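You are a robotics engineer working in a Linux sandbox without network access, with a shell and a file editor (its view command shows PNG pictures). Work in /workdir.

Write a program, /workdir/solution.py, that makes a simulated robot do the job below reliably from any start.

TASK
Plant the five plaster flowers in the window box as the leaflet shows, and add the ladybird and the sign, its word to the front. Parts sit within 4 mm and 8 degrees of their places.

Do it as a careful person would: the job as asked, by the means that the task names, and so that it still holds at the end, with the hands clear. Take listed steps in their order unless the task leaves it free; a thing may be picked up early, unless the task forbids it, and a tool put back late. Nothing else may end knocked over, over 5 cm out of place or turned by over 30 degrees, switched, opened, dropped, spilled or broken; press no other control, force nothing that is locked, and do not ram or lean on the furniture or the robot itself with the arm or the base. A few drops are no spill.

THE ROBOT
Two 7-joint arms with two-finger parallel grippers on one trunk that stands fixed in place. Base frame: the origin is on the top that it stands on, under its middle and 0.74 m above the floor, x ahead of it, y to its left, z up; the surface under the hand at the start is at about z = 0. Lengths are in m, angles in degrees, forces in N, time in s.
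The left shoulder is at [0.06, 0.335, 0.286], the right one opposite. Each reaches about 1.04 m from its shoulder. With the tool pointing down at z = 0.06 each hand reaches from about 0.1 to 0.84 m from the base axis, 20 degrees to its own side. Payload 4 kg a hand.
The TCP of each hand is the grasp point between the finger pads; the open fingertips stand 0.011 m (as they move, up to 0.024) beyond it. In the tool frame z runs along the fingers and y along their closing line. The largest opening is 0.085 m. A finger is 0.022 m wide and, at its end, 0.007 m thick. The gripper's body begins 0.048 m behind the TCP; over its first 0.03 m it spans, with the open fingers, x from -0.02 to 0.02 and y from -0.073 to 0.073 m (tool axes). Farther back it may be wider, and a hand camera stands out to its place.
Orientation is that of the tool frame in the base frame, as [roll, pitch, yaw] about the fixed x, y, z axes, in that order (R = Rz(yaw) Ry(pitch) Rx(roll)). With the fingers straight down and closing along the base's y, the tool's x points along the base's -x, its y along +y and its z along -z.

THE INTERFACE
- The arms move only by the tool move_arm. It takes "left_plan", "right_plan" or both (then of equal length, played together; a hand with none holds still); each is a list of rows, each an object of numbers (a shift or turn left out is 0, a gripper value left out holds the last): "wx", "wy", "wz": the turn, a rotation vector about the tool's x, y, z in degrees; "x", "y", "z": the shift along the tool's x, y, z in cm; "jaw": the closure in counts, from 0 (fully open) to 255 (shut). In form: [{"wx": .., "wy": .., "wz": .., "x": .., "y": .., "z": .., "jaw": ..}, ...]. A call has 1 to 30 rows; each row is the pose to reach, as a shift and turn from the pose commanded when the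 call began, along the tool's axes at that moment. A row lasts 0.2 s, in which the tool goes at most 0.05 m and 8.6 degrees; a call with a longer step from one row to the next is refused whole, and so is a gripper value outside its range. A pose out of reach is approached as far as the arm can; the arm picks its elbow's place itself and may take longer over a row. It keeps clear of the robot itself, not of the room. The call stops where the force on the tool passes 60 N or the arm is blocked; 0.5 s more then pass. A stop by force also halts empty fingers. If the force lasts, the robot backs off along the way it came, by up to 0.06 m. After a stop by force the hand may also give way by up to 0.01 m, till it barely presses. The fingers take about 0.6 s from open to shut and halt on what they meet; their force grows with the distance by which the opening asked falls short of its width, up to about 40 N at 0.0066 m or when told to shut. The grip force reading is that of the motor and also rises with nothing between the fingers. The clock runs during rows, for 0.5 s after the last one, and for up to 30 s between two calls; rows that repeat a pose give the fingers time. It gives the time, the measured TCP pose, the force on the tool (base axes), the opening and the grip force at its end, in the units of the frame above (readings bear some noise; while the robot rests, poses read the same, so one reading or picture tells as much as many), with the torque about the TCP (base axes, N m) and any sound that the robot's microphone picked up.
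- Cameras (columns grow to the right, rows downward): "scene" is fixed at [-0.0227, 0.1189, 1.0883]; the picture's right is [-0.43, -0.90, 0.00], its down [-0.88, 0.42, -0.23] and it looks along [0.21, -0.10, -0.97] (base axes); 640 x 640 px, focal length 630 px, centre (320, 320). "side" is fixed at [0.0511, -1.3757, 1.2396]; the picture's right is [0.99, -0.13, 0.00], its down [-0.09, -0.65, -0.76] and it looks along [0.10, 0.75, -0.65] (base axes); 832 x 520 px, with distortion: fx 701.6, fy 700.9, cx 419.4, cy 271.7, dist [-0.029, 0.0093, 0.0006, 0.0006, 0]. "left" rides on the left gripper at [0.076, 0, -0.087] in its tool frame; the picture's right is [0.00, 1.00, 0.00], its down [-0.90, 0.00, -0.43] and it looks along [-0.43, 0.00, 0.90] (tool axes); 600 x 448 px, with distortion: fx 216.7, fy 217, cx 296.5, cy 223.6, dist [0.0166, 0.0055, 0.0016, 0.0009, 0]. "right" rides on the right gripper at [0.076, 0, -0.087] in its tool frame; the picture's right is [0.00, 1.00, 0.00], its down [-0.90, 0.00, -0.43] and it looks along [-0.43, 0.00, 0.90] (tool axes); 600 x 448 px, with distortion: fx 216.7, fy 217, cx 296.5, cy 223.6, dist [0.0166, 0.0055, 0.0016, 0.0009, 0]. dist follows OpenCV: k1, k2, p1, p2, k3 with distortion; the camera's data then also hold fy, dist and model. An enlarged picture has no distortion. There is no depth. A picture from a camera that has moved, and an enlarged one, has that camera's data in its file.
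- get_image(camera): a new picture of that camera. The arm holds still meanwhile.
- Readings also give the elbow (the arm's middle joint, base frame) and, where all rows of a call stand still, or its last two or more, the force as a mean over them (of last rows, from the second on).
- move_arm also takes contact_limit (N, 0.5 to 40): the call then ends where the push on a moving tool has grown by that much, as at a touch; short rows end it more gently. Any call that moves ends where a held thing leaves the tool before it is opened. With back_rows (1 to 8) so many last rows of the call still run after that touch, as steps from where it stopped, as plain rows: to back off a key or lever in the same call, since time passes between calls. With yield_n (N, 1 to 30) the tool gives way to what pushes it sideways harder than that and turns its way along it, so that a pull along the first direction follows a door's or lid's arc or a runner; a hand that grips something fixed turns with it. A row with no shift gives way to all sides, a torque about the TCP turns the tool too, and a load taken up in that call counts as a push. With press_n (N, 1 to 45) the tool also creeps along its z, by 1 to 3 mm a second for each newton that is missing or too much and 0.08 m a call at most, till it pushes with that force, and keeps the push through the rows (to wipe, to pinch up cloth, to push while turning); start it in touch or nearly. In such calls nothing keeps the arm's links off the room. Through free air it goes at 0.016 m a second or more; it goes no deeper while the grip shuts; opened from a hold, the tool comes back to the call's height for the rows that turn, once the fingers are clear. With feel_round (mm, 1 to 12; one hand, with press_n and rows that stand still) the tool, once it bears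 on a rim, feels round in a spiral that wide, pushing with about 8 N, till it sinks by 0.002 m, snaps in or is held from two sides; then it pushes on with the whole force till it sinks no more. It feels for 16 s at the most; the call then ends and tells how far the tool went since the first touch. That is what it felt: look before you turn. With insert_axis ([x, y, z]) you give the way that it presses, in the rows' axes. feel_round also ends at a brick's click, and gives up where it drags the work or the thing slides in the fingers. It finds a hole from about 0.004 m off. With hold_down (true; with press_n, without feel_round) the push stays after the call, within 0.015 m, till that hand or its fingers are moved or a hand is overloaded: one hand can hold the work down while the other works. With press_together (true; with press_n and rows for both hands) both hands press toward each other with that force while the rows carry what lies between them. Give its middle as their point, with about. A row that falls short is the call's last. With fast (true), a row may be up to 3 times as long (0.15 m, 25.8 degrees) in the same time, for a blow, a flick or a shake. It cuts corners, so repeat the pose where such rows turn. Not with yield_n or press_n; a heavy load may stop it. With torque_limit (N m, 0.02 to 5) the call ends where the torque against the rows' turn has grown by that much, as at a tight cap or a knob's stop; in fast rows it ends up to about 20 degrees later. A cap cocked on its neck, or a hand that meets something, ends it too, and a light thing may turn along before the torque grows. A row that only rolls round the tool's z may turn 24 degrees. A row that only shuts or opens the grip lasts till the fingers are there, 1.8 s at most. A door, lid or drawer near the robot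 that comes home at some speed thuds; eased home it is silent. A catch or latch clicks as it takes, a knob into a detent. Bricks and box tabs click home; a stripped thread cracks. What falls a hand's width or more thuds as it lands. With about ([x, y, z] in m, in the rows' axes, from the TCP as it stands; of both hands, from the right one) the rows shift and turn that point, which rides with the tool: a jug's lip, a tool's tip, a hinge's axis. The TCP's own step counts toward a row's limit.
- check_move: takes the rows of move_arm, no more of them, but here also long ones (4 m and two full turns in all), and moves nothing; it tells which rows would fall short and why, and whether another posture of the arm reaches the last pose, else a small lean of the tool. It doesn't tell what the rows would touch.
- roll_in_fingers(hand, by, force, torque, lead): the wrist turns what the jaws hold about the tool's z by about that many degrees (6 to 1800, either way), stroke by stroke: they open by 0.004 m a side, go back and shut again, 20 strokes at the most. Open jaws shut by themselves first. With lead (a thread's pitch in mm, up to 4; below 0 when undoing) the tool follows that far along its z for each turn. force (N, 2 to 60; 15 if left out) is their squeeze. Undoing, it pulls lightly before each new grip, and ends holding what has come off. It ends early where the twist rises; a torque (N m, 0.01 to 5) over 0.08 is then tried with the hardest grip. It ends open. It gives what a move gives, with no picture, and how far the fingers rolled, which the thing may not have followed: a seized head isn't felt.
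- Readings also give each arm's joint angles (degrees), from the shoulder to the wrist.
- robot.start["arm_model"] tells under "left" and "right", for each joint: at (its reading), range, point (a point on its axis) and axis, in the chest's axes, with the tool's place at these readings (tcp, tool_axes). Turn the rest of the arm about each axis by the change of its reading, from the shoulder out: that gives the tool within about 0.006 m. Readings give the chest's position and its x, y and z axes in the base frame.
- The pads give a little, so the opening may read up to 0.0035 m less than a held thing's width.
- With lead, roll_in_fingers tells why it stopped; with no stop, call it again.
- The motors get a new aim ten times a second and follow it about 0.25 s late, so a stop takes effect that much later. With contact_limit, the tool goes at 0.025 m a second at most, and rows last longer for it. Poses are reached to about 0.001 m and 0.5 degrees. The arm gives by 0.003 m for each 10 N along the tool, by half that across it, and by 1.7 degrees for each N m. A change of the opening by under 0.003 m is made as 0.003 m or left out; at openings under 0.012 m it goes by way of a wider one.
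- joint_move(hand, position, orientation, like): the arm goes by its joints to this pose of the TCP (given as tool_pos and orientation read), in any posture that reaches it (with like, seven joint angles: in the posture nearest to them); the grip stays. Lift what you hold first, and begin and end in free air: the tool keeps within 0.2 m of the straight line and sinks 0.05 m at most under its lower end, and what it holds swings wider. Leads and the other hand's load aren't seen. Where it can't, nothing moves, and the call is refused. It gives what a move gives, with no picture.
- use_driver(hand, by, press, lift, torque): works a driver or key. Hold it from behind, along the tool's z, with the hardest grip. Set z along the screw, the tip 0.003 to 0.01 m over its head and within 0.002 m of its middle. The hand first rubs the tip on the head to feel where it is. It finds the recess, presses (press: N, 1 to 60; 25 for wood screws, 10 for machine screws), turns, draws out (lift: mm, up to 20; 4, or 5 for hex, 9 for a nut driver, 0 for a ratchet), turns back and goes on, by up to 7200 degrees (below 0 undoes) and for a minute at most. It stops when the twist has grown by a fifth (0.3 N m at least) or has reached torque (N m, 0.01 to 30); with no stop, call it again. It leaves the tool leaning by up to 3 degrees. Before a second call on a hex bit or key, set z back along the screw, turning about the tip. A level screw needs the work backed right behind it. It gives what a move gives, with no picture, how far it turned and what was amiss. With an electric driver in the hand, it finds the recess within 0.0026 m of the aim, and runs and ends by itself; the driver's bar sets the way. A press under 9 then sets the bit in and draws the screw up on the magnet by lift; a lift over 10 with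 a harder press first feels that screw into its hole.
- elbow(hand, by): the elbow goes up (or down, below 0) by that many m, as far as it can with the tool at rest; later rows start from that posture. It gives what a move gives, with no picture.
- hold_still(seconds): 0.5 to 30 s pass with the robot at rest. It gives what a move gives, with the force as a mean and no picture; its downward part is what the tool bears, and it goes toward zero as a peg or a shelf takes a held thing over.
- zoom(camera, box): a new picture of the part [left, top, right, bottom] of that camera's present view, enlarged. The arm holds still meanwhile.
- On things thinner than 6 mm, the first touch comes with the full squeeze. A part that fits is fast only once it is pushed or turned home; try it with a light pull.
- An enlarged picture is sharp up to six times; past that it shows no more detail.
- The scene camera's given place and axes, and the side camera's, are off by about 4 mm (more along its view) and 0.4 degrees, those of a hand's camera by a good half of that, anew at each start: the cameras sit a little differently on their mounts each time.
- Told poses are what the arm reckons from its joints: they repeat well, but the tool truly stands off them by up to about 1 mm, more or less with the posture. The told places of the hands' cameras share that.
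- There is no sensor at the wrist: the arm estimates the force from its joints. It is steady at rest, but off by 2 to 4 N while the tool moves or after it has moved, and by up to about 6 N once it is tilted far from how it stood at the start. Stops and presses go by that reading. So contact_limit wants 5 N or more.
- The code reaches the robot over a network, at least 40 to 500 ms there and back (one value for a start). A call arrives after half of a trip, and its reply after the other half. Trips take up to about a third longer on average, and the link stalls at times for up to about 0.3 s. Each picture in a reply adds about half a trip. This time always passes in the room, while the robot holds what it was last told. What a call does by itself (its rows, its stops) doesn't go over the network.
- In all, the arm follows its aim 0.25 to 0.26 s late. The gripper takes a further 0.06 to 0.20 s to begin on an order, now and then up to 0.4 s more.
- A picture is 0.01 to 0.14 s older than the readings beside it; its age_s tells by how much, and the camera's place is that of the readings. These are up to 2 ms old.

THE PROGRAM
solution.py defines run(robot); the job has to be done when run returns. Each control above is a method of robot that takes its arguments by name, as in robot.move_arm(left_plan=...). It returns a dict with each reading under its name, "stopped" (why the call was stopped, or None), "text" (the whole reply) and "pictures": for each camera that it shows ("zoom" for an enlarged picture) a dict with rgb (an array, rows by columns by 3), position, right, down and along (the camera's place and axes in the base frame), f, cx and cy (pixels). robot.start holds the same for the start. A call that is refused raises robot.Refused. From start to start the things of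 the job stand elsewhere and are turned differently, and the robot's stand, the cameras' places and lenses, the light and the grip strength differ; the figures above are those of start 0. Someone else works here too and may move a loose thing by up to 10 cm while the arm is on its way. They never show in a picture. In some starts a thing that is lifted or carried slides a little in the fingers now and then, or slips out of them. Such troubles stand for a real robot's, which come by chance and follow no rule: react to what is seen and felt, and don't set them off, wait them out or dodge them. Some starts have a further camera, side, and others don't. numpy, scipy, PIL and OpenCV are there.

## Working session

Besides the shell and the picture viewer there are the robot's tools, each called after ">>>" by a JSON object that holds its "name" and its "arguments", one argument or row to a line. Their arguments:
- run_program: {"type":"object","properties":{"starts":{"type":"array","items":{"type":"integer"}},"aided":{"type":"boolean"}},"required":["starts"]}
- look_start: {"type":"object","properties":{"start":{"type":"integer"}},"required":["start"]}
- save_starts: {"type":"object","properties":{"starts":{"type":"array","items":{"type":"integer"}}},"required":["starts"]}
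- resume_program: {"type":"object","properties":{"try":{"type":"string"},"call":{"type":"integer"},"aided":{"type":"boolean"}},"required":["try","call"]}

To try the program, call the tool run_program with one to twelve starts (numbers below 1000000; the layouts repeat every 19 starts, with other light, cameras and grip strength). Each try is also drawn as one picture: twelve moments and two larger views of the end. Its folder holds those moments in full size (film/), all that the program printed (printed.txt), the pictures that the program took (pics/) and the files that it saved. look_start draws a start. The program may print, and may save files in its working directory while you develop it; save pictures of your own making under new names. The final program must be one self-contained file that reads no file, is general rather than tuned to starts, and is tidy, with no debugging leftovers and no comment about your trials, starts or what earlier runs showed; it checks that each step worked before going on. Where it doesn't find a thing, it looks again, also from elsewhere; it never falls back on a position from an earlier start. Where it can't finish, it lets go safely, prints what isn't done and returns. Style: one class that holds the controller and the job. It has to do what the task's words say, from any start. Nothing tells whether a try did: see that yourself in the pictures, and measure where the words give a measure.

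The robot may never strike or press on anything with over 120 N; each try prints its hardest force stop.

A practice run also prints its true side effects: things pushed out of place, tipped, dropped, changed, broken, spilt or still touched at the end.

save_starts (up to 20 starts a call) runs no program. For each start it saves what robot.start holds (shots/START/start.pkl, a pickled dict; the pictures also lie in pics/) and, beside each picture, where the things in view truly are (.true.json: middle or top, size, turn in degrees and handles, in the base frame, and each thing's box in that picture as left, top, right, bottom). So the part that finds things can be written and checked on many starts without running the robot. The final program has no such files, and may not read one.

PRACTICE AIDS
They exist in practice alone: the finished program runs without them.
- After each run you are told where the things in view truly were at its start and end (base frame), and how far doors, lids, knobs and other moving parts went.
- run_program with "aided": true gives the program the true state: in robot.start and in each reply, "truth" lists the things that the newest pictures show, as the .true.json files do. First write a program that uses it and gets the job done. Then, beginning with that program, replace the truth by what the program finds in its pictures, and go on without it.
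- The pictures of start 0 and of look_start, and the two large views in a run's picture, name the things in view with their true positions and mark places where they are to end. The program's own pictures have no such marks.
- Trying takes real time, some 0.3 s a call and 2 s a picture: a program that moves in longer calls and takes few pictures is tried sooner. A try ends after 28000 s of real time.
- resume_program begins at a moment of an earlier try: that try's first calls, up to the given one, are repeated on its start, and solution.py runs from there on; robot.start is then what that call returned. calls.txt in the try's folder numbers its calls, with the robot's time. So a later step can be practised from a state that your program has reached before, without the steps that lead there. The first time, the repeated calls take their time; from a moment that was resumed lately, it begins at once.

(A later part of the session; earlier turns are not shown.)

```bash
cd /workdir && cat src/d_arm.py src/z_dev.py
```

```text
# ---------------------------------------------------------------- the arms

def other(hand):
    return HANDS[hand == 'left']


def arm_model(start, hand):
    model = SimpleNamespace(**{name: np.array(values, float) for name, values in start['arm_model'][hand].items()})
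    model.axis /= norm(model.axis, axis=1, keepdims=True)
    model.chest, model.tool = frame(*start['chest position']), frame(*model.tcp)
    model.tool[:3, :3] = Rotation.from_matrix(model.tool_axes.T).as_matrix()
    return model


def chain(model, angles):
    """For rows of joint angles: the frames of the tool, and the points and axes of the joints."""
    pose, points, axes = np.tile(model.chest, (len(angles), 1, 1)), [], []
    for point, axis, turn in zip(model.point, model.axis, (angles - model.at).T):
        points.append(pose[:, :3, :3] @ point + pose[:, :3, 3])
        axes.append(pose[:, :3, :3] @ axis)
        step = np.tile(np.eye(4), (len(angles), 1, 1))
        step[:, :3, :3] = Rotation.from_rotvec(turn[:, None] * axis, degrees=True).as_matrix()
        step[:, :3, 3] = point - step[:, :3, :3] @ point
        pose = pose @ step
    return pose @ model.tool, np.stack(points, 1), np.stack(axes, 1)


def follow(model, angles, goals, swivel=True):
    """Joint angles that bring the tool to the goals by the shortest way, and what each posture costs (inf if it won't do)."""
    angles, going = np.array(angles, float), np.arange(len(goals))
    for _ in range(25):
        tools, points, axes = chain(model, angles[going])
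        miss = np.c_[goals[going, :3, 3] - tools[:, :3, 3],
                     Rotation.from_matrix(goals[going, :3, :3] @ tools[:, :3, :3].transpose(0, 2, 1)).as_rotvec()]
        slopes = np.concatenate([np.cross(axes, tools[:, None, :3, 3] - points), axes], 2)
        slopes[:, 2] *= swivel
        step = (slopes @ np.linalg.solve(slopes.transpose(0, 2, 1) @ slopes + 1e-4 * np.eye(6), miss[..., None]))[..., 0]
        angles[going] += step / np.maximum(1, abs(step).max(1, keepdims=True) / 0.25) / DEG
        going = going[norm(miss, axis=1) > 0.001]
        if not len(going):
            break
    margin = np.minimum(angles - model.range[:, 0] - [0, 0, 130, 15, 50, 0, 0], model.range[:, 1] - angles - [0, 0, 130, 0, 50, 0, 0])
    cost = np.where(margin.min(1) < 2.5, np.inf, (np.clip(1 - margin / 14, 0, 1) ** 2).sum(1) * 2)
    cost[going] = np.inf
    return angles, cost


def upright_posture(model, goals):
    """Joint angles with the elbow straight up for each goal, and their costs."""
    wrist = goals[:, :3, 3] - 0.31 * goals[:, :3, 2] - model.point[0]
    bearing, yaw = np.arctan2(wrist[:, 1], wrist[:, 0]) / DEG, np.arctan2(goals[:, 1, 0], goals[:, 0, 0]) / DEG
    angles = np.tile([0.0, 25, 0, 100, 0, 55, 0], (len(goals), 1))
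    angles[:, [0, 6]] = np.sign(model.axis[0, 2]) * np.c_[bearing, wrap(yaw - bearing)]
    return follow(model, wrap(follow(model, angles, goals, False)[0]), goals, False)


def drawn_in(model, angles, radius):
    """The pose and the posture with the same turn of shoulder and wrist, the tool pointing down that far from the arm's base."""
    posture = np.array([[angles[0], 0, 0, 100, 0, 80, angles[6]]])
    tool = chain(model, posture)[0][0]
    way = (tool[:3, 3] - model.point[0])[:2]
    pose = frame(*model.point[0, :2] + radius * way / norm(way), 0.33, heading(tool), roll=180)
    return pose, follow(model, posture, pose[None], False)[0][0]


def balls(start, end, radius, count=8):
    """A rod as a row of balls (x, y, z, radius)."""
    return np.c_[np.linspace(start, end, count), np.full(count, radius)]


def arm_balls(model, angles):
    """Upper arm, forearm and hand, with some room to spare."""
    tools, points, _ = chain(model, np.array([angles], float))
    shoulder, elbow, wrist = points[0, [1, 3, 5]]
    return np.vstack([balls(shoulder, elbow, 0.07), balls(elbow, wrist, 0.065),
                      balls(wrist, carry(tools[0], [0, 0, -0.04]), 0.065), balls(*carry(tools[0], [[0, 0, -0.08], [0.05, 0, -0.11]]), 0.085, 2)])


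def fingertip(width):
    """How far the fingertips stand beyond the TCP at an opening."""
    return np.sqrt(0.05715 ** 2 - (width / 2 - 0.0049) ** 2) - 0.0325


def hand_boxes(width, load=None):
    """The half of the hand on its +y side as boxes (middle, half size): the finger first, the load last."""
    side, tip = width / 2 / MM, fingertip(width) / MM
    bounds = MM * np.array([
        [-11, side, tip - 38, 11, side + 12, tip], [-14, side, tip - 46, 14, side + 24, tip - 28],
        [-20, side, tip - 62, 20, side + 34, tip - 42], [-20, 14, -95, 20, 70, tip - 58], [-20, 0, -100, 20, 40, -47],
        [-55, 0, -122, 20, 18, -78], [20, 0, -116, 97, 20, -78], [-38, 0, -140, 38, 38, -95],
        [35, 0, -170, 78, 45, -135], [-47, 0, -360, 47, 47, -140]])
    if load is not None:
        bounds = np.vstack([bounds, np.r_[load.min(0) * [1, 0, 1], load[:, 0].max(), abs(load[:, 1]).max(), load[:, 2].max()]])
    return np.c_[bounds[:, 3:] + bounds[:, :3], bounds[:, 3:] - bounds[:, :3]] / 2


HAND = hand_boxes(0.085)


def farthest(tool, boxes, way):
    """How far the hand stands out in a direction of the base frame."""
    local = way @ tool[:3, :3]
    local[1] = abs(local[1])
    return way @ tool[:3, 3] + (boxes[:, :3] @ local + boxes[:, 3:] @ abs(local)).max()


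def clearance(tool, boxes, things):
    """The least distance from the hand to things given as balls, 20 mm at the most."""
    local = (things[:, :3] - tool[:3, 3]) @ tool[:3, :3]
    local[:, 1] = abs(local[:, 1])
    close = (np.maximum(local - (boxes[:, :3] + boxes[:, 3:]).max(0), (boxes[:, :3] - boxes[:, 3:]).min(0) - local).max(1)
             < things[:, 3] + 0.02)
    beyond = abs(local[close, None] - boxes[:, :3]) - boxes[:, 3:]
    return (norm(np.maximum(beyond, 0), axis=2) + np.minimum(beyond.max(2), 0) - things[close, 3:]).min(initial=0.02)


def at_cruise(tool, boxes):
    """The tool, raised so that hand and load pass over the flowers."""
    return raised(tool, max(0, CRUISE + farthest(tool, boxes, -UP)))


def make_grip(kind, pose, width, cost=0.0):
    """A way to hold a part: pose is the tool's frame in the part's."""
    return SimpleNamespace(pose=pose, width=width, cost=cost,
                           boxes=hand_boxes(width + SPARE, carry(inv(pose), kind.shape.skin)))


def grips(kind, lies):
    """All grips in which the pads meet a part at opposite places, with the tool leaning by up to 45 degrees.

    Where the table keeps a leaning pad from reaching down far enough, the part is taken nearer to the pad's lower corner.
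    A part that has fallen over is best taken so that the tool has least to lean to set it upright.
    """
    rest = lies if lying(lies) else np.eye(4)
    *spot, pivot = carry(rest, [0, 0, kind.pivot])
    along = rest[:2, 2 if abs(rest[2, 2]) < 0.95 else 0]
    found = []
    for turn in np.arange(0, 360 if lying(rest) else 360 / kind.fold, 18 if kind is STAR else 15):
        level = inv(rest) @ frame(*spot, pivot, np.arctan2(along[1], along[0]) / DEG + turn)
        x, y, z = carry(inv(level), kind.shape.skin).T
        between = (abs(x) < 0.0115) & (z > -kind.reach)
        x, y = x[between], y[between]
        width, (first, second) = np.ptp(y), (x[y > y.max() - 0.5 * MM], x[y < y.min() + 0.5 * MM])
        skew = max(first.min(), second.min()) - min(first.max(), second.max())
        if skew > 0.03 * width or abs(level[2, 1]) > 0.15 or kind is SIGN and abs(level[0, 1]) < 0.99:
            continue
        wobble = max(0, 1 - max(np.ptp(first), np.ptp(second)) / 0.012) * (width / 0.04) ** 2
        for lean in (0, -15, 15, -30, 30, -45, 45):
            sin, cos = abs(np.sin(lean * DEG)), np.cos(lean * DEG)
            too_low = max(0, kind.reach * cos + 0.011 * sin + min(2.5 * MM, 0.3 * pivot) - pivot)
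            aside = min(too_low / (sin + 1e-9), 0.011 * sin)
            reach = kind.reach - (too_low - aside * sin) / cos
            pose = (level @ frame(y=(y.max() + y.min()) / 2, roll=180)
                    @ frame(pitch=lean) @ frame(np.sign(lean) * aside, 0, reach - fingertip(width)))
            cost = (lean / 30) ** 2 + abs(lean) / 60 + wobble + 0.3 * (skew > 0) + (kind is LEAF and turn % 90 > 0)
            found.append(make_grip(kind, pose, width, cost + lying(rest) * abs(upright_lean(pose)) / 5))
    return found


def upright_lean(grip_pose):
    """How the tool leans when it holds a part upright in this grip."""
    return np.arctan2(grip_pose[2, 0], -grip_pose[2, 2]) / DEG


def righted(kind, grip, most):
    """The pose on the table that is nearest to upright for a part in this grip, if the tool leans by no more than most."""
    pose = frame(roll=180) @ frame(pitch=np.clip(upright_lean(grip.pose), -most, most)) @ inv(grip.pose)
    return frame(*-carry(pose, kind.shape.middle)[:2], -carry(pose, kind.shape.skin)[:, 2].min()) @ pose


def make_route(hand, grip, place, depth, host):
    """The tool's way to a part at a place: from high down to near, along the fingers to entry, and straight down to low."""
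    way = place[:3, 2] if place[2, 2] > 0.99 else UP
    low = place @ grip.pose
    entry = frame(*way * (depth + ENTRY)) @ low
    near = entry @ frame(z=-0.06)
    return SimpleNamespace(hand=hand, grip=grip, place=place, depth=depth, host=host, way=way, low=low, entry=entry, near=near,
                           high=at_cruise(near, grip.boxes), postures=[], cost=0.0, crowding=None)


def early_release(route):
    """How far short of its end a route has to stop, so that the stem between the fingers keeps off the palm."""
    if route.host:
        stem = np.pad(carry(route.host.pose, route.host.kind.shape.skin), ((0, 0), (0, 1)))
        for height in np.arange(0, route.depth, 0.002):
            if clearance(raised(route.low, height), route.grip.boxes[3:len(HAND)], stem) > 0.003:
                return height
    return 0.0


import os, pickle, time, builtins, traceback
np.set_printoptions(precision=2, suppress=True, linewidth=200)
cv2.setNumThreads(1)
_log = open('log.txt', 'w', buffering=1)
_now = dict(n=0, t=0, view=None, box=None)
def log(*a): builtins.print(f"{_now['n']:4d} {_now['t']:6.1f}", *a, file=_log)
def print(*a):
    log('**', *a); builtins.print(f"{_now['n']} {_now['t']:.0f}s", *a)
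def _mm(g): return '(' + ' '.join(f'{v:.1f}' for v in g[:3] * 1e3) + ' | ' + ' '.join(f'{v:.1f}' for v in g[3:] / DEG) + ')'
def _pose(p): return 'None' if p is None else f'[{p[0,3]*1e3:.1f} {p[1,3]*1e3:.1f} {p[2,3]*1e3:.1f} y{heading(p):.1f} lean{np.degrees(np.arccos(np.clip(abs(p[2,2]),0,1))):.1f}]'
def _pack(reply):
    r = dict(reply); r['pictures'] = {k: {**p, 'rgb': cv2.imencode('.png', np.ascontiguousarray(p['rgb']), [cv2.IMWRITE_PNG_COMPRESSION, 1])[1]} for k, p in (reply.get('pictures') or {}).items()}
    return r
class _Rec:
    def __init__(s, robot):
        s.r, s.start, s.Refused = robot, robot.start, robot.Refused
        s.f = None
        if s.f: pickle.dump(('start', {}, _pack(robot.start)), s.f)
    def __getattr__(s, name):
        def call(**k):
            try: r = getattr(s.r, name)(**k)
            except s.Refused as e:
                log('REFUSED', name, e)
                if s.f: pickle.dump((name, k, str(e)), s.f)
                raise
            if s.f: pickle.dump((name, k, _pack(r)), s.f); s.f.flush()
            _now['n'] += 1; _now['t'] = r.get('time', _now['t'])
            h = k.get('hand') or ('left' if 'left_plan' in k else 'right' if 'right_plan' in k else None)
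            if h:
                extra = [l.replace('the force on the tool changed by as much as was asked; the commanded pose now lies on the row\'s line, as far along as the tool got', 'TOUCH') for l in r['text'].split('\n') if l and not l.startswith(('left', 'right', 'chest', 'time'))]
                what = 'jm' if name == 'joint_move' else 'jaw' if 'jaw' in k[h + '_plan'][0] else 'feel' if 'contact_limit' in k else 'ROUND' if 'feel_round' in k else 'mv'
                log('   ', what, h[0], np.array(r[h + '_tool_pos']) * 1e3, r[h + '_orientation'], 'q', np.int32(np.round(r[h + '_joint angles'])), 'F', r[h + '_wrist_force'], f"w {r[h + '_width']*1e3:.1f}", r[h + '_grasp_force'], *extra)
            return r
        return call
_fits = []
_fit = fit
def fit(view, shape, colours, pose, spread, reach, about=None):
    out = _fit(view, shape, colours, pose, spread, reach, about); _fits.append((view, shape, colours, *out)); return out
def _show(tag):
    os.makedirs('ov', exist_ok=True)
    for view in {id(f[0]): f[0] for f in _fits}.values():
        im = view.rgb[..., ::-1].copy(); best = {}
        for f in _fits:
            if f[0] is view and f[4] >= best.get(id(f[1]), (0,) * 5)[4] - .03: best[id(f[1])] = f
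        for k, (_, shape, colours, pose, share) in enumerate(best.values()):
            for col in colours:
                for p in border(view, shape, inv(view.pose) @ pose, col)[0][::2]:
                    cv2.circle(im, tuple(np.int32(p * 16)), 12, (255, 0, 255) if col not in ('pink', 'purple', 'red') else (0, 255, 255), -1, cv2.LINE_AA, 4)
            cv2.putText(im, f'{colours[0]} {share:.2f}', (4, 34 + 16 * k), 0, .5, (0, 255, 255), 1)
        cv2.putText(im, f"{_now['n']} {tag}", (4, 16), 0, .5, (0, 255, 255), 1)
        cv2.imwrite(f"ov/{_now['n']:04d}_{tag}.jpg", im)
def _wrap(name, after, show=None):
    f = getattr(WindowBox, name)
    def g(self, *a, **k):
        if show and name != 'measure_place': _fits.clear()
        pre = SimpleNamespace(grip=self.grip, planter=self.planter.pose, poses={id(p): p.pose for p in self.parts}, fits=len(_fits))
        try: out = f(self, *a, **k)
        except RuntimeError:
            if show: _show(show + '_fail')
            raise
        after(self, out, pre, *a, **k)
        if show and name != 'measure_load': _show(show)
        return out
    setattr(WindowBox, name, g)
def _sh(pre): return [round(float(f[4]), 2) for f in _fits[pre.fits:]][-8:]
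_lt = lettering
def lettering(view, pose):
    o = _lt(view, pose); log('letters', f'{o[0]:.3f}', o[1]); return o
_wrap('measure', lambda s, o, pre, part, hand: log('measure', part.kind.name, o, _pose(part.pose), _mm(gap(pre.poses[id(part)], part.pose)), _sh(pre)), 'measure')
_wrap('measure_load', lambda s, o, pre, view: log('load', _mm(gap(inv(pre.grip.pose), inv(s.grip.pose))), 'tool axes', _mm(gap(pre.grip.pose, s.grip.pose)), _sh(pre)), 'hover')
_ml = WindowBox.measure_load
def _measure_load(self, view):
    kind, tool = self.held.kind, self.tools[self.hand]
    log('loose', kind.name)
    pickle.dump(dict(kind=kind.name, told=view.told, pose=view.pose, focal=view.focal, centre=view.centre, tool=tool, grip=self.grip.pose, gains=self.gains[self.hand]), open(f"hover{_now['n']}.pkl", 'wb'))
    return _ml(self, view)
WindowBox.measure_load = _measure_load
_wrap('measure_place', lambda s, o, pre, view, step: log('place', _pose(o), 'planter', _pose(s.planter.pose), 'rel', None if o is None else _mm(gap(pre.planter @ step.place, o)), _sh(pre)), 'hover')
_wrap('planter_stands', lambda s, o, pre, hand: log('stands', o, _sh(pre)), 'stands')
_wrap('lower', lambda s, o, pre, route: log('LOWER', o, 'off', _mm(gap(route.place, s.tools[route.hand] @ inv(route.grip.pose))), 'early', early_release(route)))
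_wrap('spot', lambda s, o, pre, thing, views: log('spot', thing.name, o, _pose(thing.pose)))
_wrap('calibrate', lambda s, o, pre, hand: log('calibrated', hand, len(o), _mm(gap(np.eye(4), s.mounts[hand])), _pose(s.planter.pose)))
_wrap('scan', lambda s, o, pre, camera: log('scan', camera, [p.kind.name + _pose(p.pose) for p in s.parts if p.pose is not None and pre.poses[id(p)] is None], 'missing', [p.kind.name for p in s.missing()]), 'scan')
_wrap('cheapest', lambda s, o, pre, plans: log('plan', f'{o[0]:.2f}', o[1] and (o[1].hand, _pose(o[1].low), f'w {o[1].grip.width*1e3:.0f} tight {o[1].crowding:.2f}')))
_co = WindowBox.carry_out
def _carry_out(self, step):
    log('=====', step.kind.name, f'x {step.place[0,3]*1e3:.0f} cpu {time.process_time():.0f}'); _co(self, step)
    if step.part: log('done', step.kind.name, _mm(gap(self.planter.pose @ step.place, step.part.pose)))
WindowBox.carry_out = _carry_out
def run(robot):
    box = _now['box'] = WindowBox(_Rec(robot)); log('walls', box.walls)
    try: box.run()
    except Exception:
        log(traceback.format_exc()); raise
    log(f'cpu {time.process_time():.0f}')
```

```bash
cd /workdir && sed -n 1,380p src/e_job.py
```

```text
# ---------------------------------------------------------------- the controller and the job

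class WindowBox:
    """Drives both arms through the leaflet. A step that fails raises RuntimeError and is tried again."""

    def __init__(self, robot):
        self.robot = robot
        self.note(robot.start)
        self.aims = dict(self.tools)
        pictures = robot.start['pictures']
        self.gains = {camera: white_balance(picture['rgb']) for camera, picture in pictures.items()}
        self.mounts = {camera: np.eye(4) for camera in pictures}
        self.views = {camera: make_view(picture, self.gains[camera], told_frame(picture), np.eye(4))
                      for camera, picture in pictures.items()}
        self.fixed = [camera for camera in pictures if camera not in HANDS]
        self.lenses = {hand: inv(self.tools[hand]) @ self.views[hand].told for hand in HANDS}
        self.models = {hand: arm_model(robot.start, hand) for hand in HANDS}
        self.walls = table_ends(self.views.values())
        self.steps = leaflet()
        self.planter = SimpleNamespace(name='planter', shape=PLANTER, colour='soil', pose=np.eye(4))
        self.rack = SimpleNamespace(name='rack', shape=RACK, colour='wood', pose=np.eye(4))
        loose = [(kind, None) for kind in [LADYBIRD, YELLOW, BUD, ROSE, STAR, PINK] + 5 * [LEAF]]
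        self.parts = [SimpleNamespace(kind=kind, pose=bay, on=None if bay is None else self.rack, bay=bay, seats={}, fallen=False, detour=6)
                      for kind, bay in BAYS + loose]
        self.others, self.blunders = np.zeros((0, 3)), []
        self.hand, self.held, self.grip = 'right', None, None
        self.parked, self.barred = dict.fromkeys(HANDS, False), {hand: [] for hand in HANDS}

    # ------------------------------------------------------------ moving

    def note(self, reply):
        self.state = reply
        self.tools = {hand: frame(*reply[hand + '_tool_pos'], *reply[hand + '_orientation'][::-1]) for hand in HANDS}

    def angles(self, hand):
        return np.array(self.state[hand + '_joint angles'], float)

    def boxes(self, hand):
        return self.grip.boxes if self.held and hand == self.hand else hand_boxes(self.state[hand + '_width'])

    def play(self, hand, poses, **options):
        """Run the tool through poses, one a row. Returns why it was stopped, if it was."""
        self.parked[hand] = False
        for first in range(0, len(poses), 29):
            part = list(poses[first:first + 29])
            changes = [gap(self.aims[hand], pose) for pose in part + part[-1:]]
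            rows = [dict(zip(('x', 'y', 'z', 'wx', 'wy', 'wz'), map(float, np.r_[100 * change[:3], change[3:] / DEG])))
                    for change in changes]
            self.note(self.robot.move_arm(**{hand + '_plan': rows}, **options))
            self.arrived(hand, part[-1])
            if self.state['stopped']:
                return self.state['stopped']
        return None

    def arrived(self, hand, goal):
        """Keep track of the commanded pose, from which the next rows count, and make sure that the load is still there."""
        tool = self.tools[hand]
        aim = goal if close(tool, goal, np.inf, 1.2) else tool
        self.aims[hand] = frame(*tool[:3, 3] - aim[:3, 3]) @ aim if self.state['stopped'] or not close(tool, aim, 0.002, 2) else aim
        if self.held and not self.gripping(self.hand) and not self.squeeze(self.hand, self.state[self.hand + '_width']):
            self.lose(self.held, fallen=True)
            self.held = None
            raise RuntimeError('it has left the fingers')

    def settle(self, hand, goal, point):
        """Shift the tool sideways, so that a point that rides with it stands where the goal has it."""
        miss = (carry(self.tools[hand], point) - carry(goal, point))[:2]
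        if norm(miss) > 0.6 * MM:
            self.aims[hand] = frame(*0.8 * miss) @ goal
            self.play(hand, [goal])

    def move(self, hand, *goals, step=0.03, **options):
        """Go through goals in straight lines, and make sure that the tool got there."""
        corners = [self.aims[hand], *goals]
        stopped = self.play(hand, [pose for start, end in zip(corners, goals) for pose in line(start, end, step)], **options)
        if stopped or not close(self.tools[hand], goals[-1], 0.004, 2):
            raise RuntimeError(f'the {hand} hand did not get there ({stopped})')

    def jaws(self, hand, width):
        counts = int(np.clip(round((0.0852 - width) / 0.000334), 0, 255))
        self.note(self.robot.move_arm(**{hand + '_plan': [{'jaw': counts}]}))

    def gripping(self, hand):
        return self.state[hand + '_grasp_force'] > 8

    def squeeze(self, hand, width):
        """Close the jaws on a part of about that width, and tell whether they hold it."""
        self.jaws(hand, max(width - BITE, 0.003))
        found = self.state[hand + '_width']
        if found < width - BITE / 3:
            self.jaws(hand, max(found - BITE, 0.003))
        return self.gripping(hand)

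    def joint_move(self, hand, goal, posture):
        self.parked[hand] = False
        self.note(self.robot.joint_move(
            hand=hand, position=goal[:3, 3].tolist(), like=posture.tolist(),
            orientation=Rotation.from_matrix(goal[:3, :3]).as_euler('xyz', degrees=True).tolist()))
        stopped = self.state['stopped']
        self.arrived(hand, goal)
        return stopped

    def swing(self, hand, goal, posture, splits=2):
        """Go to a pose by the joints; in two halves, where the way bends too far out to be taken in one. Go back if stopped."""
        start, angles = self.aims[hand], self.angles(hand)
        middle = (angles + posture) / 2
        between = chain(self.models[hand], middle[None])[0][0]
        if not splits or norm(between[:2, 3] - (start + goal)[:2, 3] / 2) < 0.17:
            try:
                if self.joint_move(hand, goal, posture):
                    self.barred[hand].append(self.angles(hand))
                    self.joint_move(hand, start, angles)
                    raise RuntimeError(f'the {hand} arm was stopped on its way')
                return
            except self.robot.Refused:
                if not splits:
                    raise
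        self.swing(hand, between, middle, splits - 1)
        self.swing(hand, goal, posture, splits - 1)

    def leg(self, hand, first, second, around):
        """The best height for a swing between two stations, each a pose and a posture: its cost, its ends and its last posture."""
        boxes, model, ways = self.boxes(hand), self.models[hand], []
        for lift in (0, 0.04, 0.08, 0.12, 0.16):
            ends = np.array([raised(at_cruise(first[0], boxes), lift), raised(second[0], lift)])
            angles, costs = follow(model, [first[1], second[1]], ends)
            path = np.linspace(*angles, 3 + int(np.ptp(angles, axis=0).max() / 6))[1:-1]
            cost = max(self.tightness(hand, pose, boxes, around, each) for pose, each in zip(chain(model, path)[0], path))
            if np.isinf(costs[1]) or any(abs(path - barred)[:, :6].max(1).min() < 8 for barred in self.barred[hand]):
                cost = np.inf
            ways.append((cost + 5 * lift, ends, angles[1]))
            if cost < 1:
                break
        return min(ways, key=lambda way: way[0])

    def travel(self, hand, goal, posture):
        """Rise, and swing to a pose by the joints: as high as it takes to pass everything, and drawing the arm in if need be."""
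        model, around = self.models[hand], self.surroundings(hand, arm=self.angles(other(hand)))
        here, there = (self.aims[hand], self.angles(hand)), (goal, posture)
        legs = [self.leg(hand, here, there, around)]
        least = legs[0][0]
        for share, radius in [(share, radius) for radius in (0.26, 0.2, 0.34) for share in (0.5, 0.25, 0.75, 0, 1)]:
            if least < 3:
                break
            via = drawn_in(model, here[1] + share * (posture - here[1]), radius)
            detour = [self.leg(hand, here, via, around), self.leg(hand, via, there, around)]
            if max(leg[0] for leg in detour) + 1 < least:
                least, legs = max(leg[0] for leg in detour) + 1, detour
        if least > max(TOUCHING, self.tightness(hand, here[0], self.boxes(hand), around, here[1]) + 3):
            raise RuntimeError(f'the {hand} arm has no free way')
        for _, (start, end), posture in legs:
            if not close(self.tools[hand], start, 0.005, 1):
                self.move(hand, start)
            self.swing(hand, end, posture)
        if not close(self.tools[hand], goal, 0.005, 1):
            self.move(hand, goal)

    def parking(self, hand):
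        """The pose and the posture in which an arm waits, drawn in and off to its side."""
        side = -0.2 if hand == 'right' else min(0.2, self.walls[1] - 0.47)
        pose = frame(*self.models[hand].point[0, :2] + [np.sqrt(0.28 ** 2 - side ** 2), side], 0.36, roll=180)
        return pose, upright_posture(self.models[hand], pose[None])[0][0]

    def park(self, hand):
        if not self.parked[hand]:
            self.travel(hand, *self.parking(hand))
            self.parked[hand] = True

    def visit(self, hand, x, y, yaw):
        """Hold a hand over a spot, to look from there. Tells whether it could."""
        boxes, model = self.boxes(hand), self.models[hand]
        pose = at_cruise(frame(x, y, 0.24, yaw, roll=180), boxes)
        (posture,), (cost,) = upright_posture(model, pose[None])
        if cost + self.tightness(hand, pose, boxes, self.surroundings(hand), posture) > 6:
            return False
        self.park(other(hand))
        self.travel(hand, pose, posture)
        return True

    def approach(self, route):
        """Go to where a route's end is looked at from. The route counts as a blunder unless the hand gets there."""
        self.blunders.append(route.low)
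        self.park(other(route.hand))
        if not close(self.tools[route.hand], route.near, 0.02, 15):
            self.travel(route.hand, route.high, route.postures[0])
        self.move(route.hand, route.near, step=0.02)
        self.blunders.pop()

    def withdraw(self, route):
        aim = self.aims[route.hand]
        self.move(route.hand, raised(aim, max(0, route.entry[2, 3] - aim[2, 3])), step=0.012)
        self.move(route.hand, route.near)

    # ------------------------------------------------------------ planning

    def surroundings(self, hand, without=(), arm=None):
        """What a hand has to keep clear of, as balls: known things, tall things, and whatever else is there."""
        skins = [carry(thing.pose, thing.shape.skin) for thing in (self.planter, self.rack)] + [POST.skin]
        skins += [carry(part.pose, part.kind.shape.skin) for part in self.parts
                  if part.pose is not None and not any(part is spared for spared in (self.held, *without))]
        base = self.models[hand].point[0] * [1, 1, 0]
        tall = np.vstack([balls([0, 0, 0.1], [-0.15, 0, 0.7], 0.03, 30),
                          balls(base * [1, -1, 1], base * [1, -1, 1] + 0.3 * UP, 0.06, 12),
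                          arm_balls(self.models[other(hand)], self.parking(other(hand))[1] if arm is None else arm)])
        known = np.vstack([np.pad(np.vstack(skins), ((0, 0), (0, 1))), tall, balls(base, base + 0.3 * UP, 0.055, 15)])
        return SimpleNamespace(known=known, tall=tall, others=np.pad(self.others, ((0, 0), (0, 1))))

    def tightness(self, hand, tool, boxes, around, posture):
        """What it costs that hand and arm come near things: 0 with room to spare, TOUCHING or more where they would touch."""
        arm = arm_balls(self.models[hand], posture)[:16]
        least = min(clearance(tool, boxes, around.known), 0.01 - farthest(tool, boxes[1:len(HAND)], -UP),
                    (cdist(arm[:, :3], around.tall[:, :3]) - arm[:, 3:] - around.tall[:, 3]).min(),
                    *[wall - 0.005 - max(farthest(tool, boxes, way), (arm[:, :3] @ way + arm[:, 3]).max())
                      for wall, way in zip(self.walls, np.eye(3))])
        if least < 0.002:
            return TOUCHING + (0.002 - least) / MM
        return sum(4 * (1 - room / 0.02) ** 2 for room in (least, clearance(tool, boxes, around.others)))

    def routes(self, hand, choices, places, depth, part=None, host=None):
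        """The ways in which a hand can reach a part at one of the places, with one of the grips in choices."""
        found = [make_route(hand, grip, place, depth, host) for grip in choices for place in places if place[2] @ grip.pose[:, 2] < -0.45]
        around = self.surroundings(hand, (part, host))
        for stop in ('high', 'near', 'low'):
            if not found:
                break
            goals = np.array([getattr(route, stop) for route in found])
            if stop == 'high':
                postures, costs = upright_posture(self.models[hand], goals)
                costs += abs(postures - self.angles(hand)).max(1) / 900
            else:
                postures, costs = follow(self.models[hand], [route.postures[-1] for route in found], goals)
            for route, posture, cost in zip(found, postures, costs):
                route.postures.append(posture)
                route.cost, route.around = route.cost + cost, around
            found = [route for route in found if route.cost < np.inf]
        for route in found:
            route.cost += 2 * sum(close(route.low, low, 0.005, 7) for low in self.blunders)
        return found

    def crowding(self, route):
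        """What the tightest spot of a route costs."""
        if route.crowding is None:
            (high, near, low), loaded = route.postures, route.grip.boxes
            bare, end = loaded[:len(HAND)], raised(route.low, early_release(route))
            route.crowding = 100 * (end[2, 3] - route.low[2, 3])
            worst = 0
            for tool, boxes, posture in [(end, bare, low), (route.entry, bare, low), (halfway(end, route.entry), bare, low),
                                         (route.near, loaded, near), (halfway(route.entry, route.near), loaded, near),
                                         (halfway(route.near, route.high), loaded, near), (route.high, loaded, high)]:
                if worst < TOUCHING:
                    worst = max(worst, self.tightness(route.hand, tool, boxes, route.around, posture))
            route.crowding += worst if worst < TOUCHING else np.inf
        return route.crowding

    def cheapest(self, plans):
        """The least cost among plans, each an extra cost and some routes, and the first route of that plan."""
        least, best = np.inf, None
        for cost, routes in sorted(((extra + sum(route.cost for route in routes), routes) for extra, routes in plans),
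                                   key=lambda plan: plan[0]):
            if cost >= least:
                break
            for route in routes:
                cost += self.crowding(route) if cost < least else 0
            if cost < least:
                least, best = cost, routes[0]
        return least, best

    def goal(self, step):
        """Where a step's part belongs now."""
        return step.host.part.pose @ inv(step.host.place) @ step.place if step.host else self.planter.pose @ step.place

    def spares(self, step):
        """The parts that a step can use: the one that is at its place already, or else those that are not in the planter."""
        parts = [part for part in self.parts if part.kind is step.kind and part.pose is not None]
        return ([part for part in parts if part.on is self.planter and close(self.goal(step), part.pose, 0.02, 360)]
                or [part for part in parts if part.on is not self.planter])

    def picks(self, hand, choices, part, depth=0.005, host=None):
        """The routes by which a hand can pick up a part with one of the grips in choices."""
        found = self.routes(hand, choices, [part.pose] if lying(part.pose) else alike(part.kind, part.pose), depth, part, host)
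        for route in found:
            route.part, route.cost = part, route.cost + route.grip.cost + 0.3 * (hand != self.hand)
        return [route for route in found if not early_release(route)]

    def choose(self, step):
        """The route to a part for a step, such that it can be planted, or else put aside first; None if there is none."""
        parts = [part for part in self.spares(step) if not lying(part.pose)] or self.spares(step)[:1]
        choices, host, plans = grips(step.kind, parts[0].pose), step.host and step.host.part, []
        for hand in HANDS:
            ends = self.routes(hand, choices, alike(step.kind, self.goal(step)), step.depth, parts[0] if len(parts) == 1 else None, host)
            for part in parts:
                seat = (step.depth, host) if part.on is self.planter else (0.03,) if part.on else ()
                for pick in self.picks(hand, choices, part, *seat):
                    plans += [(0, [pick, end]) for end in ends if end.grip is pick.grip] + [(part.detour, [pick])]
        return self.cheapest(plans)[1]

    # ------------------------------------------------------------ looking

    def look(self, camera, points=None):
        """A new picture, enlarged round these points if there are any."""
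        wide = self.views[camera]
        told = self.tools[camera] @ self.lenses[camera] if camera in HANDS else wide.told
        if points is None:
            picture = self.robot.get_image(camera=camera)['pictures'][camera]
        else:
            spots = pixels(wide, carry(inv(told @ self.mounts[camera]), points))
            half = np.clip(np.ptp(spots, axis=0) / 2 + 4, wide.size / 14, wide.size / 2 - 1)
            middle = np.clip((spots.min(0) + spots.max(0)) / 2, half, wide.size - half)
            picture = self.robot.zoom(camera=camera, box=[int(edge) for edge in np.r_[middle - half, middle + half]])['pictures']['zoom']
        view = make_view(picture, self.gains[camera], told if camera in HANDS else told_frame(picture), self.mounts[camera])
        if camera in HANDS:
            view.tool, view.screens = self.tools[camera], hand_boxes(self.state[camera + '_width'])[:5]
            if self.held and camera == self.hand:
                view.screens = np.vstack([view.screens, self.grip.boxes[-1]])
        if points is None:
            self.views[camera] = view
        return view

    def tour(self):
        """Bring the cameras to ever new places, and name the one that is ready each time."""
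        if not self.parked[self.hand]:
            yield from [self.hand, *self.fixed]
        for hand in (self.hand, other(self.hand)):
            self.park(hand)
        yield from self.fixed
        for hand, x, y, yaws in LOOKOUTS:
            for yaw in yaws:
                if self.visit(hand, x, y, yaw):
                    yield hand

    def riders(self, thing):
        return [part for part in self.parts if part.on is thing]

    def shift(self, thing, pose):
        """Take the planter or the rack to be at a new pose, with all that is on it."""
        change, thing.pose = pose @ inv(thing.pose), pose
        for part in self.riders(thing):
            part.pose = change @ part.pose

    def assembly(self, thing):
        """The planter or the rack with all that is on it, and the colours to know it by."""
        pieces = [piece for part in sorted(self.riders(thing), key=lambda part: part.pose[2, 3] * (part.kind.fold < 24))
                  for piece in moved(part.kind.shown, inv(thing.pose) @ part.pose)]
        materials = [material for material, _ in [*thing.shape.pieces, *pieces]]
        return solid(*thing.shape.pieces, *pieces), [thing.colour] + [colour for colour in ('green', 'ring') if colour in materials][:1]

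    def spot(self, thing, views):
        """Look for the planter or the rack all over these pictures. Tells whether it was found."""
        (shape, colours), least = self.assembly(thing), 0.7
        best = None
        for view in views:
            for middle, _ in patches(view, thing.colour, thing.shape.skin[:, 2].max(), 0.006, 0.07):
                pose, cover, share = recognise(view, shape, colours, frame(*middle[:2]), range(0, 360, 8), 0.07)
                score = (cover + share / 2) * in_sight(view, shape, pose) ** 0.25
                if score > least:
                    least, best = score, pose
            if least > 0.95:
                break
        if best is not None:
            self.shift(thing, best)
        return best is not None

    def find(self, thing):
        if not any(self.spot(thing, [self.look(camera)]) for camera in self.tour()):
            raise RuntimeError(f'the {thing.name} is nowhere to be seen')

    def has_moved(self, thing):
        """Look for the planter or the rack anew, and tell whether it stands elsewhere now."""
        before = thing.pose
        self.find(thing)
        if close(before, thing.pose, 0.004, 2):
            self.shift(thing, before)
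        return thing.pose is not before

    def planter_stands(self, hand):
        """Whether the planter is still where it was."""
        before = self.planter.pose
        pose, share = fit(self.look(hand), self.assembly(self.planter)[0], ['soil'], before, [0.003, 0.003, 0, 0, 0, 0.02], 3 * MM)
        if share < 0.3 and self.spot(self.planter, (self.look(camera) for camera in self.fixed)):
            return close(before, self.planter.pose, 0.008, 3)
```

```bash
cd /workdir && sed -n 380,740p src/e_job.py
```

```text
            return close(before, self.planter.pose, 0.008, 3)
        return True

    def calibrate(self, hand):
        """Fit a hand camera's mount and the planter's pose to pictures of the rings from all round. Returns the pictures."""
        for _ in range(3):
            base, start = self.models[hand].point[0], self.planter.pose
            way = carry(start, [0, 0.022, 0])[:2] - base[:2]
            x, y = base[:2] + way * np.clip(norm(way), 0.28, 0.6) / norm(way)
            yaws = np.arctan2(way[1], way[0]) / DEG + np.array([-135, -45, 45, 135])
            yaws = yaws[::-1] if self.angles(hand)[6] * self.models[hand].axis[0, 2] > 0 else yaws
            views = [self.look(hand) for yaw in yaws if self.visit(hand, x, y, yaw)]
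            if len(views) > 2:
                start = max((recognise(view, PLANTER, ['soil', 'ring'], start, [0], 0.02) for view in views), key=lambda found: found[2])[0]
                change, shares = refine(
                    [(view, PLANTER, 'ring') for view in views],
                    lambda values: [inv(view.told @ nudge(values[:6])) @ start @ nudge(values[6:]) for view in views],
                    [0.004] * 3 + [0.005] * 3 + [0.005, 0.005, 0, 0.001, 0.001, 0.02], 6 * MM)
                if sorted(shares)[-3] > 0.35:
                    self.mounts[hand] = nudge(change[:6])
                    self.shift(self.planter, start @ nudge(change[6:] * [1, 1, 0, 0, 0, 1]))
                    for view in views:
                        view.pose = view.told @ self.mounts[hand]
                    return views
            self.find(self.planter)
        raise RuntimeError(f'the {hand} camera does not make out the planter')

    def missing(self):
        return [part for part in self.parts if part.pose is None]

    def note_seat(self, part, thing, pose):
        """Remember a seat in the planter or the rack as one to look at if the part goes missing."""
        part.seats[thing.name] = thing, inv(thing.pose) @ pose

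    def lose(self, part, fallen=False):
        """Count a part as missing."""
        if part.on:
            self.note_seat(part, part.on, part.pose)
        part.pose, part.on, part.fallen = None, None, part.fallen or fallen

    def scan(self, camera):
        """Take a closer look at the seats where a missing part has been, and at every patch of its colour that isn't a known thing."""
        view = self.look(camera)
        for part in self.missing():
            for thing, seat in list(part.seats.values()):
                if part.pose is None and in_sight(view, part.kind.shown, thing.pose @ seat) > 0.95:
                    part.on, part.pose = thing, thing.pose @ seat
                    if not self.measure(part, camera):
                        self.lose(part)
        for colour in sorted({part.kind.colour for part in self.missing()}):
            for middle, table in sorted(patches(view, colour, 0.012, 2e-4, 35e-4), key=lambda patch: -patch[1]):
                wanted = {part.kind.name: part for part in self.missing() if part.kind.colour == colour}.values()
                if not wanted or table < 0.2 or any(
                        cdist([project(view, middle)], project(view, carry(part.pose, part.kind.shape.skin))).min()
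                        < 0.018 * view.focal / norm(middle - view.pose[:3, 3])
                        for part in self.parts if part.pose is not None and part.kind.colour == colour):
                    continue
                size = max(np.ptp(part.kind.shape.skin, axis=0).max() for part in wanted)
                closer = self.look(camera, middle + (size / 2 + 0.022) * CORNERS * [1, 1, 0.3])
                for part in wanted:
                    pose, cover, share = recognise_loose(closer, part.kind, middle, part.fallen)
                    if cover > 0.72 and share > 0.65:
                        part.pose = pose
                        self.others = self.others[norm(self.others[:, :2] - carry(pose, part.kind.shape.middle)[:2], axis=1) > 0.045]
                        break

    def search(self, kind=None):
        """Look for the missing parts, or those of one kind, from ever more places, till they are found."""
        for camera in self.tour():
            self.scan(camera)
            if not any(kind in (None, part.kind) for part in self.missing()):
                return

    def survey(self):
        """Calibrate the cameras, find all the things of the job, and map what else stands about."""
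        for thing in (self.planter, self.rack):
            if not self.spot(thing, self.views.values()):
                self.find(thing)
        views = self.calibrate('left') + self.calibrate('right')
        self.park('right')
        for camera in self.fixed:
            view = self.look(camera)
            seen, _, share = recognise(view, PLANTER, ['soil', 'ring'], self.planter.pose, [0], 0.02)
            if share > 0.5:
                self.mounts[camera] = inv(view.told) @ self.planter.pose @ inv(seen) @ view.told
                view.pose = view.told @ self.mounts[camera]
            views.insert(0, view)
        self.spot(self.rack, views)
        self.map_others(views)
        self.search()
        self.map_others(views + [self.views[hand] for hand in HANDS])

    def map_others(self, views):
        known = [carry(part.pose, part.kind.shape.skin) for part in self.parts if part.pose is not None]
        known += [carry(thing.pose, thing.shape.skin * [share, share, 1])
                  for thing in (self.planter, self.rack) for share in np.linspace(0, 1, 9)]
        known += [POST.skin * share for share in (0.4, 1, 1.4)]
        known += [carry(frame(*model.point[0]), POST.pieces[0][1][0] * share) for model in self.models.values() for share in (0.2, 0.7, 1.2)]
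        self.others = other_things(views, np.vstack(known))

    def measure(self, part, camera):
        """Measure a part in an enlarged picture, and tell whether it is there."""
        kind, before = part.kind, part.pose
        view = self.look(camera, carry(before, kind.shape.middle + (np.ptp(kind.shape.skin, axis=0) / 2 + [0.02, 0.02, 0]) * CORNERS))
        if part.on:
            pose, _, share = recognise(view, kind.shown, [kind.colour], before, turns(kind), 0.008)
        else:
            pose, _, share = recognise_loose(view, kind, carry(before, kind.shape.middle), part.fallen, before)
        if kind.fold == 24 and not lying(pose):
            pose, share = fit(view, kind.shown, ['green'], pose, [0.001, 0.001, 0, 0.015, 0.015, 0], 2 * MM)
        if share < (0.4 if kind is SIGN else 0.55):
            return False
        if kind is SIGN and faces_away(view, pose):
            part.pose = pose @ frame(yaw=180)
        else:
            part.pose = nearest(alike(kind, pose), before)
        return True

    def measure_load(self, view):
        """Measure how the held part sits in the fingers."""
        pose, share = in_fingers(view, self.held.kind, view.tool @ inv(self.grip.pose))
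        if share < 0.3:
            raise RuntimeError('it cannot be made out in the fingers')
        self.grip = make_grip(self.held.kind, inv(pose) @ view.tool, self.state[self.hand + '_width'])

    def measure_place(self, view, step):
        """Where a step's part has to go, from a picture of that place; None if the place isn't there."""
        if step.host:
            host = step.host.part
            leaves = [done.part for done in self.steps if done.host is step.host and done.part]
            shape = solid(*host.kind.shown.pieces, *[piece for leaf in leaves for piece in moved(LEAF.shape, inv(host.pose) @ leaf.pose)])
            pose, share = max((fit(view, shape, ['green'], start, [0.002, 0.002, 0, 0.012, 0.012, 0.04 * len(leaves)], 3 * MM)
                               for start in (host.pose, overlap(view, shape, ['green'], host.pose, 0.006)[1])), key=lambda found: found[1])
            if share < (0.3 if close(host.pose, pose, 0.002, 2) else 0.5):
                return None
            for part in leaves + [host]:
                part.pose = pose @ inv(host.pose) @ part.pose
            host.pose = pose @ frame(yaw=heading(self.planter.pose) - heading(pose))
            return self.goal(step)
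        shape, colours = self.assembly(self.planter)[0], ['soil', 'ring']
        pose = overlap(view, shape, colours, self.planter.pose, 0.008)[1]
        pose, share = fit(view, shape, colours, pose, [0.003, 0.003, 0.0007, 0.002, 0.002, 0.02], 4 * MM, pose @ step.place)
        if share < 0.4:
            return None
        self.shift(self.planter, frame(*pose[:2, 3], 0, heading(pose)))
        if step.kind is LADYBIRD:
            peg, share = fit(view, PEG, ['white'], pose @ step.place, [0.002, 0.002, 0, 0, 0, 0], 3 * MM)
            return peg if share > 0.4 else None
        return pose @ step.place

    # ------------------------------------------------------------ the job

    def fetch(self, route):
        """Pick up the part that a route leads to."""
        part, hand, before = route.part, route.hand, route.part.pose
        self.approach(route)
        self.hand = hand
        if not self.measure(part, hand):
            if not (part.on and self.has_moved(part.on)):
                self.lose(part)
            raise RuntimeError('it is not where it was')
        if not close(before, part.pose, 0.008, 10):
            raise RuntimeError('it lies otherwise than was thought')
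        route = make_route(hand, route.grip, part.pose @ inv(before) @ route.place, route.depth, route.host)
        self.jaws(hand, route.grip.width + SPARE)
        stopped = self.play(hand, line(self.aims[hand], route.entry, 0.03) + line(route.entry, route.low, 0.004), contact_limit=10)
        holds = not stopped and self.squeeze(hand, route.grip.width)
        width = self.state[hand + '_width']
        if not holds or abs(width - route.grip.width) > (0.008 if lying(part.pose) else 0.0045):
            self.blunders.append(route.low)
            self.jaws(hand, route.grip.width + SPARE)
            self.withdraw(route)
            raise RuntimeError('the fingers did not get hold of it')
        off = gap(route.low, self.tools[hand]) * [1, 0, 1, 0, 1, 0]
        if part.on:
            self.note_seat(part, part.on, part.pose)
        self.held, self.grip = part, make_grip(part.kind, route.grip.pose @ nudge(off), width)
        part.on, part.fallen = None, lying(part.pose)
        self.withdraw(route)

    def height(self, route):
        """How far the tool has yet to go to the end of a route."""
        return (self.tools[route.hand][:3, 3] - route.low[:3, 3]) @ route.way

    def lower(self, route):
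        """Feel the held part down a route, and tell whether it got to the end."""
        hand, early, doubt = route.hand, early_release(route), min(0.007, 0.42 * route.depth)
        if self.play(hand, line(self.aims[hand], route.entry, 0.03), contact_limit=8):
            return False
        self.settle(hand, route.entry, inv(route.grip.pose)[:3, 3])
        for _ in range(3):
            heights, end = [self.height(route)], early or -0.012
            while heights[-1] > end or len(heights) < 2:
                free = heights[-1] - early - 0.008 if heights[-1] < route.depth - 0.004 else 0
                heights.append(max(heights[-1] - np.clip(free, 0.0015, 0.012), end))
            self.play(hand, [frame(*route.way * (height - heights[0])) @ self.aims[hand] for height in heights[1:]], contact_limit=7)
            if not early + 0.0015 < self.height(route) < route.depth - doubt:
                break
        return -0.007 < self.height(route) - early < doubt

    def learn_length(self, route):
        """The held part has touched the mouth of its seat: set it that much nearer or farther in the camera's line of sight."""
        farther = self.height(route) - (route.depth - 0.001)
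        if 0.002 < abs(farther) < 0.012:
            way = inv(self.grip.pose)[:3, 3] - (self.lenses[self.hand] @ self.mounts[self.hand])[:3, 3]
            way *= farther / (way @ self.grip.pose[2, :3] * -1)
            self.grip = make_grip(self.held.kind, self.grip.pose @ frame(*-way), self.grip.width)

    def let_go(self, route, on):
        part, self.held = self.held, None
        part.pose, part.on = route.place, on
        if part.fallen and not on:
            self.lose(part)
        self.jaws(route.hand, self.grip.width + SPARE)
        self.withdraw(route)

    def plant(self, step):
        """Put the held part in its place, and check it there."""
        part, hand, host = self.held, self.hand, step.host and step.host.part
        ends = self.routes(hand, [self.grip], alike(part.kind, self.goal(step)), step.depth, host=host)
        cost, route = self.cheapest((0, [end]) for end in ends)
        if cost > part.detour + 1 or part.fallen and part.kind.fold < 24:
            return self.put_aside()
        self.note_seat(part, self.planter, route.place)
        self.approach(route)
        load = carry(self.tools[hand] @ inv(self.grip.pose), part.kind.shape.skin)
        view = self.look(hand, np.vstack([load + corner for corner in 0.008 * CORNERS]
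                                         + [carry(self.goal(step), [0.04, 0.04, step.depth] * CORNERS.clip([-1, -1, 0]))]))
        self.measure_load(view)
        goal = self.measure_place(view, step)
        if goal is None:
            if self.has_moved(self.planter):
                raise RuntimeError('the planter has been moved')
            goal = self.goal(step)
            self.approach(route)
        aside = route.low[:3, :2] @ HINTS[step.misses % len(HINTS)] * MM
        planned, route = route, make_route(hand, self.grip, frame(*aside[:2]) @ nearest(alike(part.kind, goal), route.place), step.depth, host)
        if not close(planned.low, route.low, 0.012, 8):
            raise RuntimeError('it has to come in otherwise than was thought')
        if not (self.lower(route) and self.planter_stands(hand)):
            step.misses += 1
            self.learn_length(route)
            self.withdraw(route)
            raise RuntimeError('it did not go in')
        self.let_go(route, self.planter)
        part.pose = goal
        if not self.measure(part, hand):
            self.lose(part, fallen=True)
            raise RuntimeError('it did not stay in its place')
        if not self.seated(step):
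            raise RuntimeError('it does not sit right')

    def seated(self, step):
        """Tick off a step if a part has been seen in its place."""
        goal = self.goal(step)
        for part in self.spares(step):
            if close(goal, nearest(alike(step.kind, part.pose), goal), 0.003, 9 if step.kind.fold == 24 else 6.5):
                step.part = part
        return step.part is not None

    def free_places(self):
        """Poses on free spots of the table that both hands reach well."""
        spots = GRID[::5, ::5, 0].reshape(-1, 3)
        spots = spots[(norm(spots[:, :2] - [0.3, 0], axis=1) < 0.3) & (spots[:, 0] > 0.12)]
        around = self.surroundings(self.hand)
        room = cKDTree(np.vstack([around.known, around.others])[:, :2]).query(spots[:, :2])[0]
        for thing in (self.planter, self.rack):
            room[(abs(carry(inv(thing.pose), spots)) < thing.shape.skin.max(0)).all(1)] = 0
        liking = np.minimum(room, 0.085) - 0.1 * norm(spots[:, :2] - [0.3, 0], axis=1)
        return [frame(*spots[k], yaw) for k in np.argsort(-liking)[:14] if room[k] > 0.04 for yaw in range(0, 360, 30)]

    def put_aside(self):
        """Set the held part down: in its bay of the rack if it has one and goes in, else on the table, as upright as can be."""
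        part, spots = self.held, self.free_places()
        part.detour *= 1 if part.fallen else 5
        seats = [([spot @ righted(part.kind, self.grip, most) for spot in spots], 0.005, None) for most in (60, 52, 45)]
        if part.bay is not None and not part.fallen:
            seats[:0] = [(alike(part.kind, frame(*hint) @ self.rack.pose @ part.bay), 0.035 - part.bay[2, 3], self.rack)
                         for hint in MM * np.array(HINTS[1:])]
        for places, depth, on in seats:
            route = self.cheapest((0, [end]) for end in self.routes(self.hand, [self.grip], places, depth))[1]
            if route:
                self.approach(route)
                if self.lower(route) or not on:
                    return self.let_go(route, on)
                self.withdraw(route)
        raise RuntimeError('there is nowhere to put it down')

    def make_room(self, part):
        """Put aside the nearest of the loose parts that hem this one in."""
        loose = [(norm((each.pose - part.pose)[:2, 3]), each) for each in self.parts
                 if each.pose is not None and not each.on and each is not part]
        for distance, each in sorted(loose, key=lambda found: found[0]):
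            route = distance < 0.11 and self.cheapest((0, [pick]) for hand in HANDS for pick in self.picks(hand, grips(each.kind, each.pose), each))[1]
            if route:
                self.fetch(route)
                return self.put_aside()
        raise RuntimeError('it is out of reach')

    def take_on(self, step):
        """Do the next thing towards a step."""
        if self.held:
            return self.plant(step) if self.held.kind is step.kind else self.put_aside()
        if any(part.kind is step.kind for part in self.missing()):
            self.search(step.kind)
        if self.seated(step):
            return None
        if not self.spares(step):
            step.hope -= 3
            for part in self.missing():
                part.fallen = True
            raise RuntimeError('it is nowhere to be seen')
        route = self.choose(step)
        if not route:
            return self.make_room(self.spares(step)[0])
        self.fetch(route)
        return self.plant(step)

    def attempt(self, name, action, *arguments):
        """Do something, print what went wrong if anything did, and tell whether it worked."""
        try:
            action(*arguments)
        except (RuntimeError, self.robot.Refused) as trouble:
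            print(f'{name}: {trouble}')
            return False
        return True

    def carry_out(self, step):
        """Try a step till it is done, or till there is no hope left for it."""
        step.hope = 10
        while step.hope > 0 and not step.part:
            step.hope -= 1
            self.attempt(step.kind.name, self.take_on, step)

    def clear_away(self):
        """Let go of what is still held, and take both hands out of the way."""
        if self.held:
            self.put_aside()
        for hand in (self.hand, other(self.hand)):
            self.park(hand)

    def run(self):
        if any(self.attempt('looking round', self.survey) for _ in range(2)):
            for step in 2 * self.steps:
                if not step.part and all(before.part for before in step.needs):
                    self.carry_out(step)
        any(self.attempt('clearing away', self.clear_away) for _ in range(3))
        undone = [step.kind.name for step in self.steps if not step.part]
        print('Not in place: ' + ', '.join(undone) if undone else 'The window box is planted.')


def run(robot):
    WindowBox(robot).run()
```

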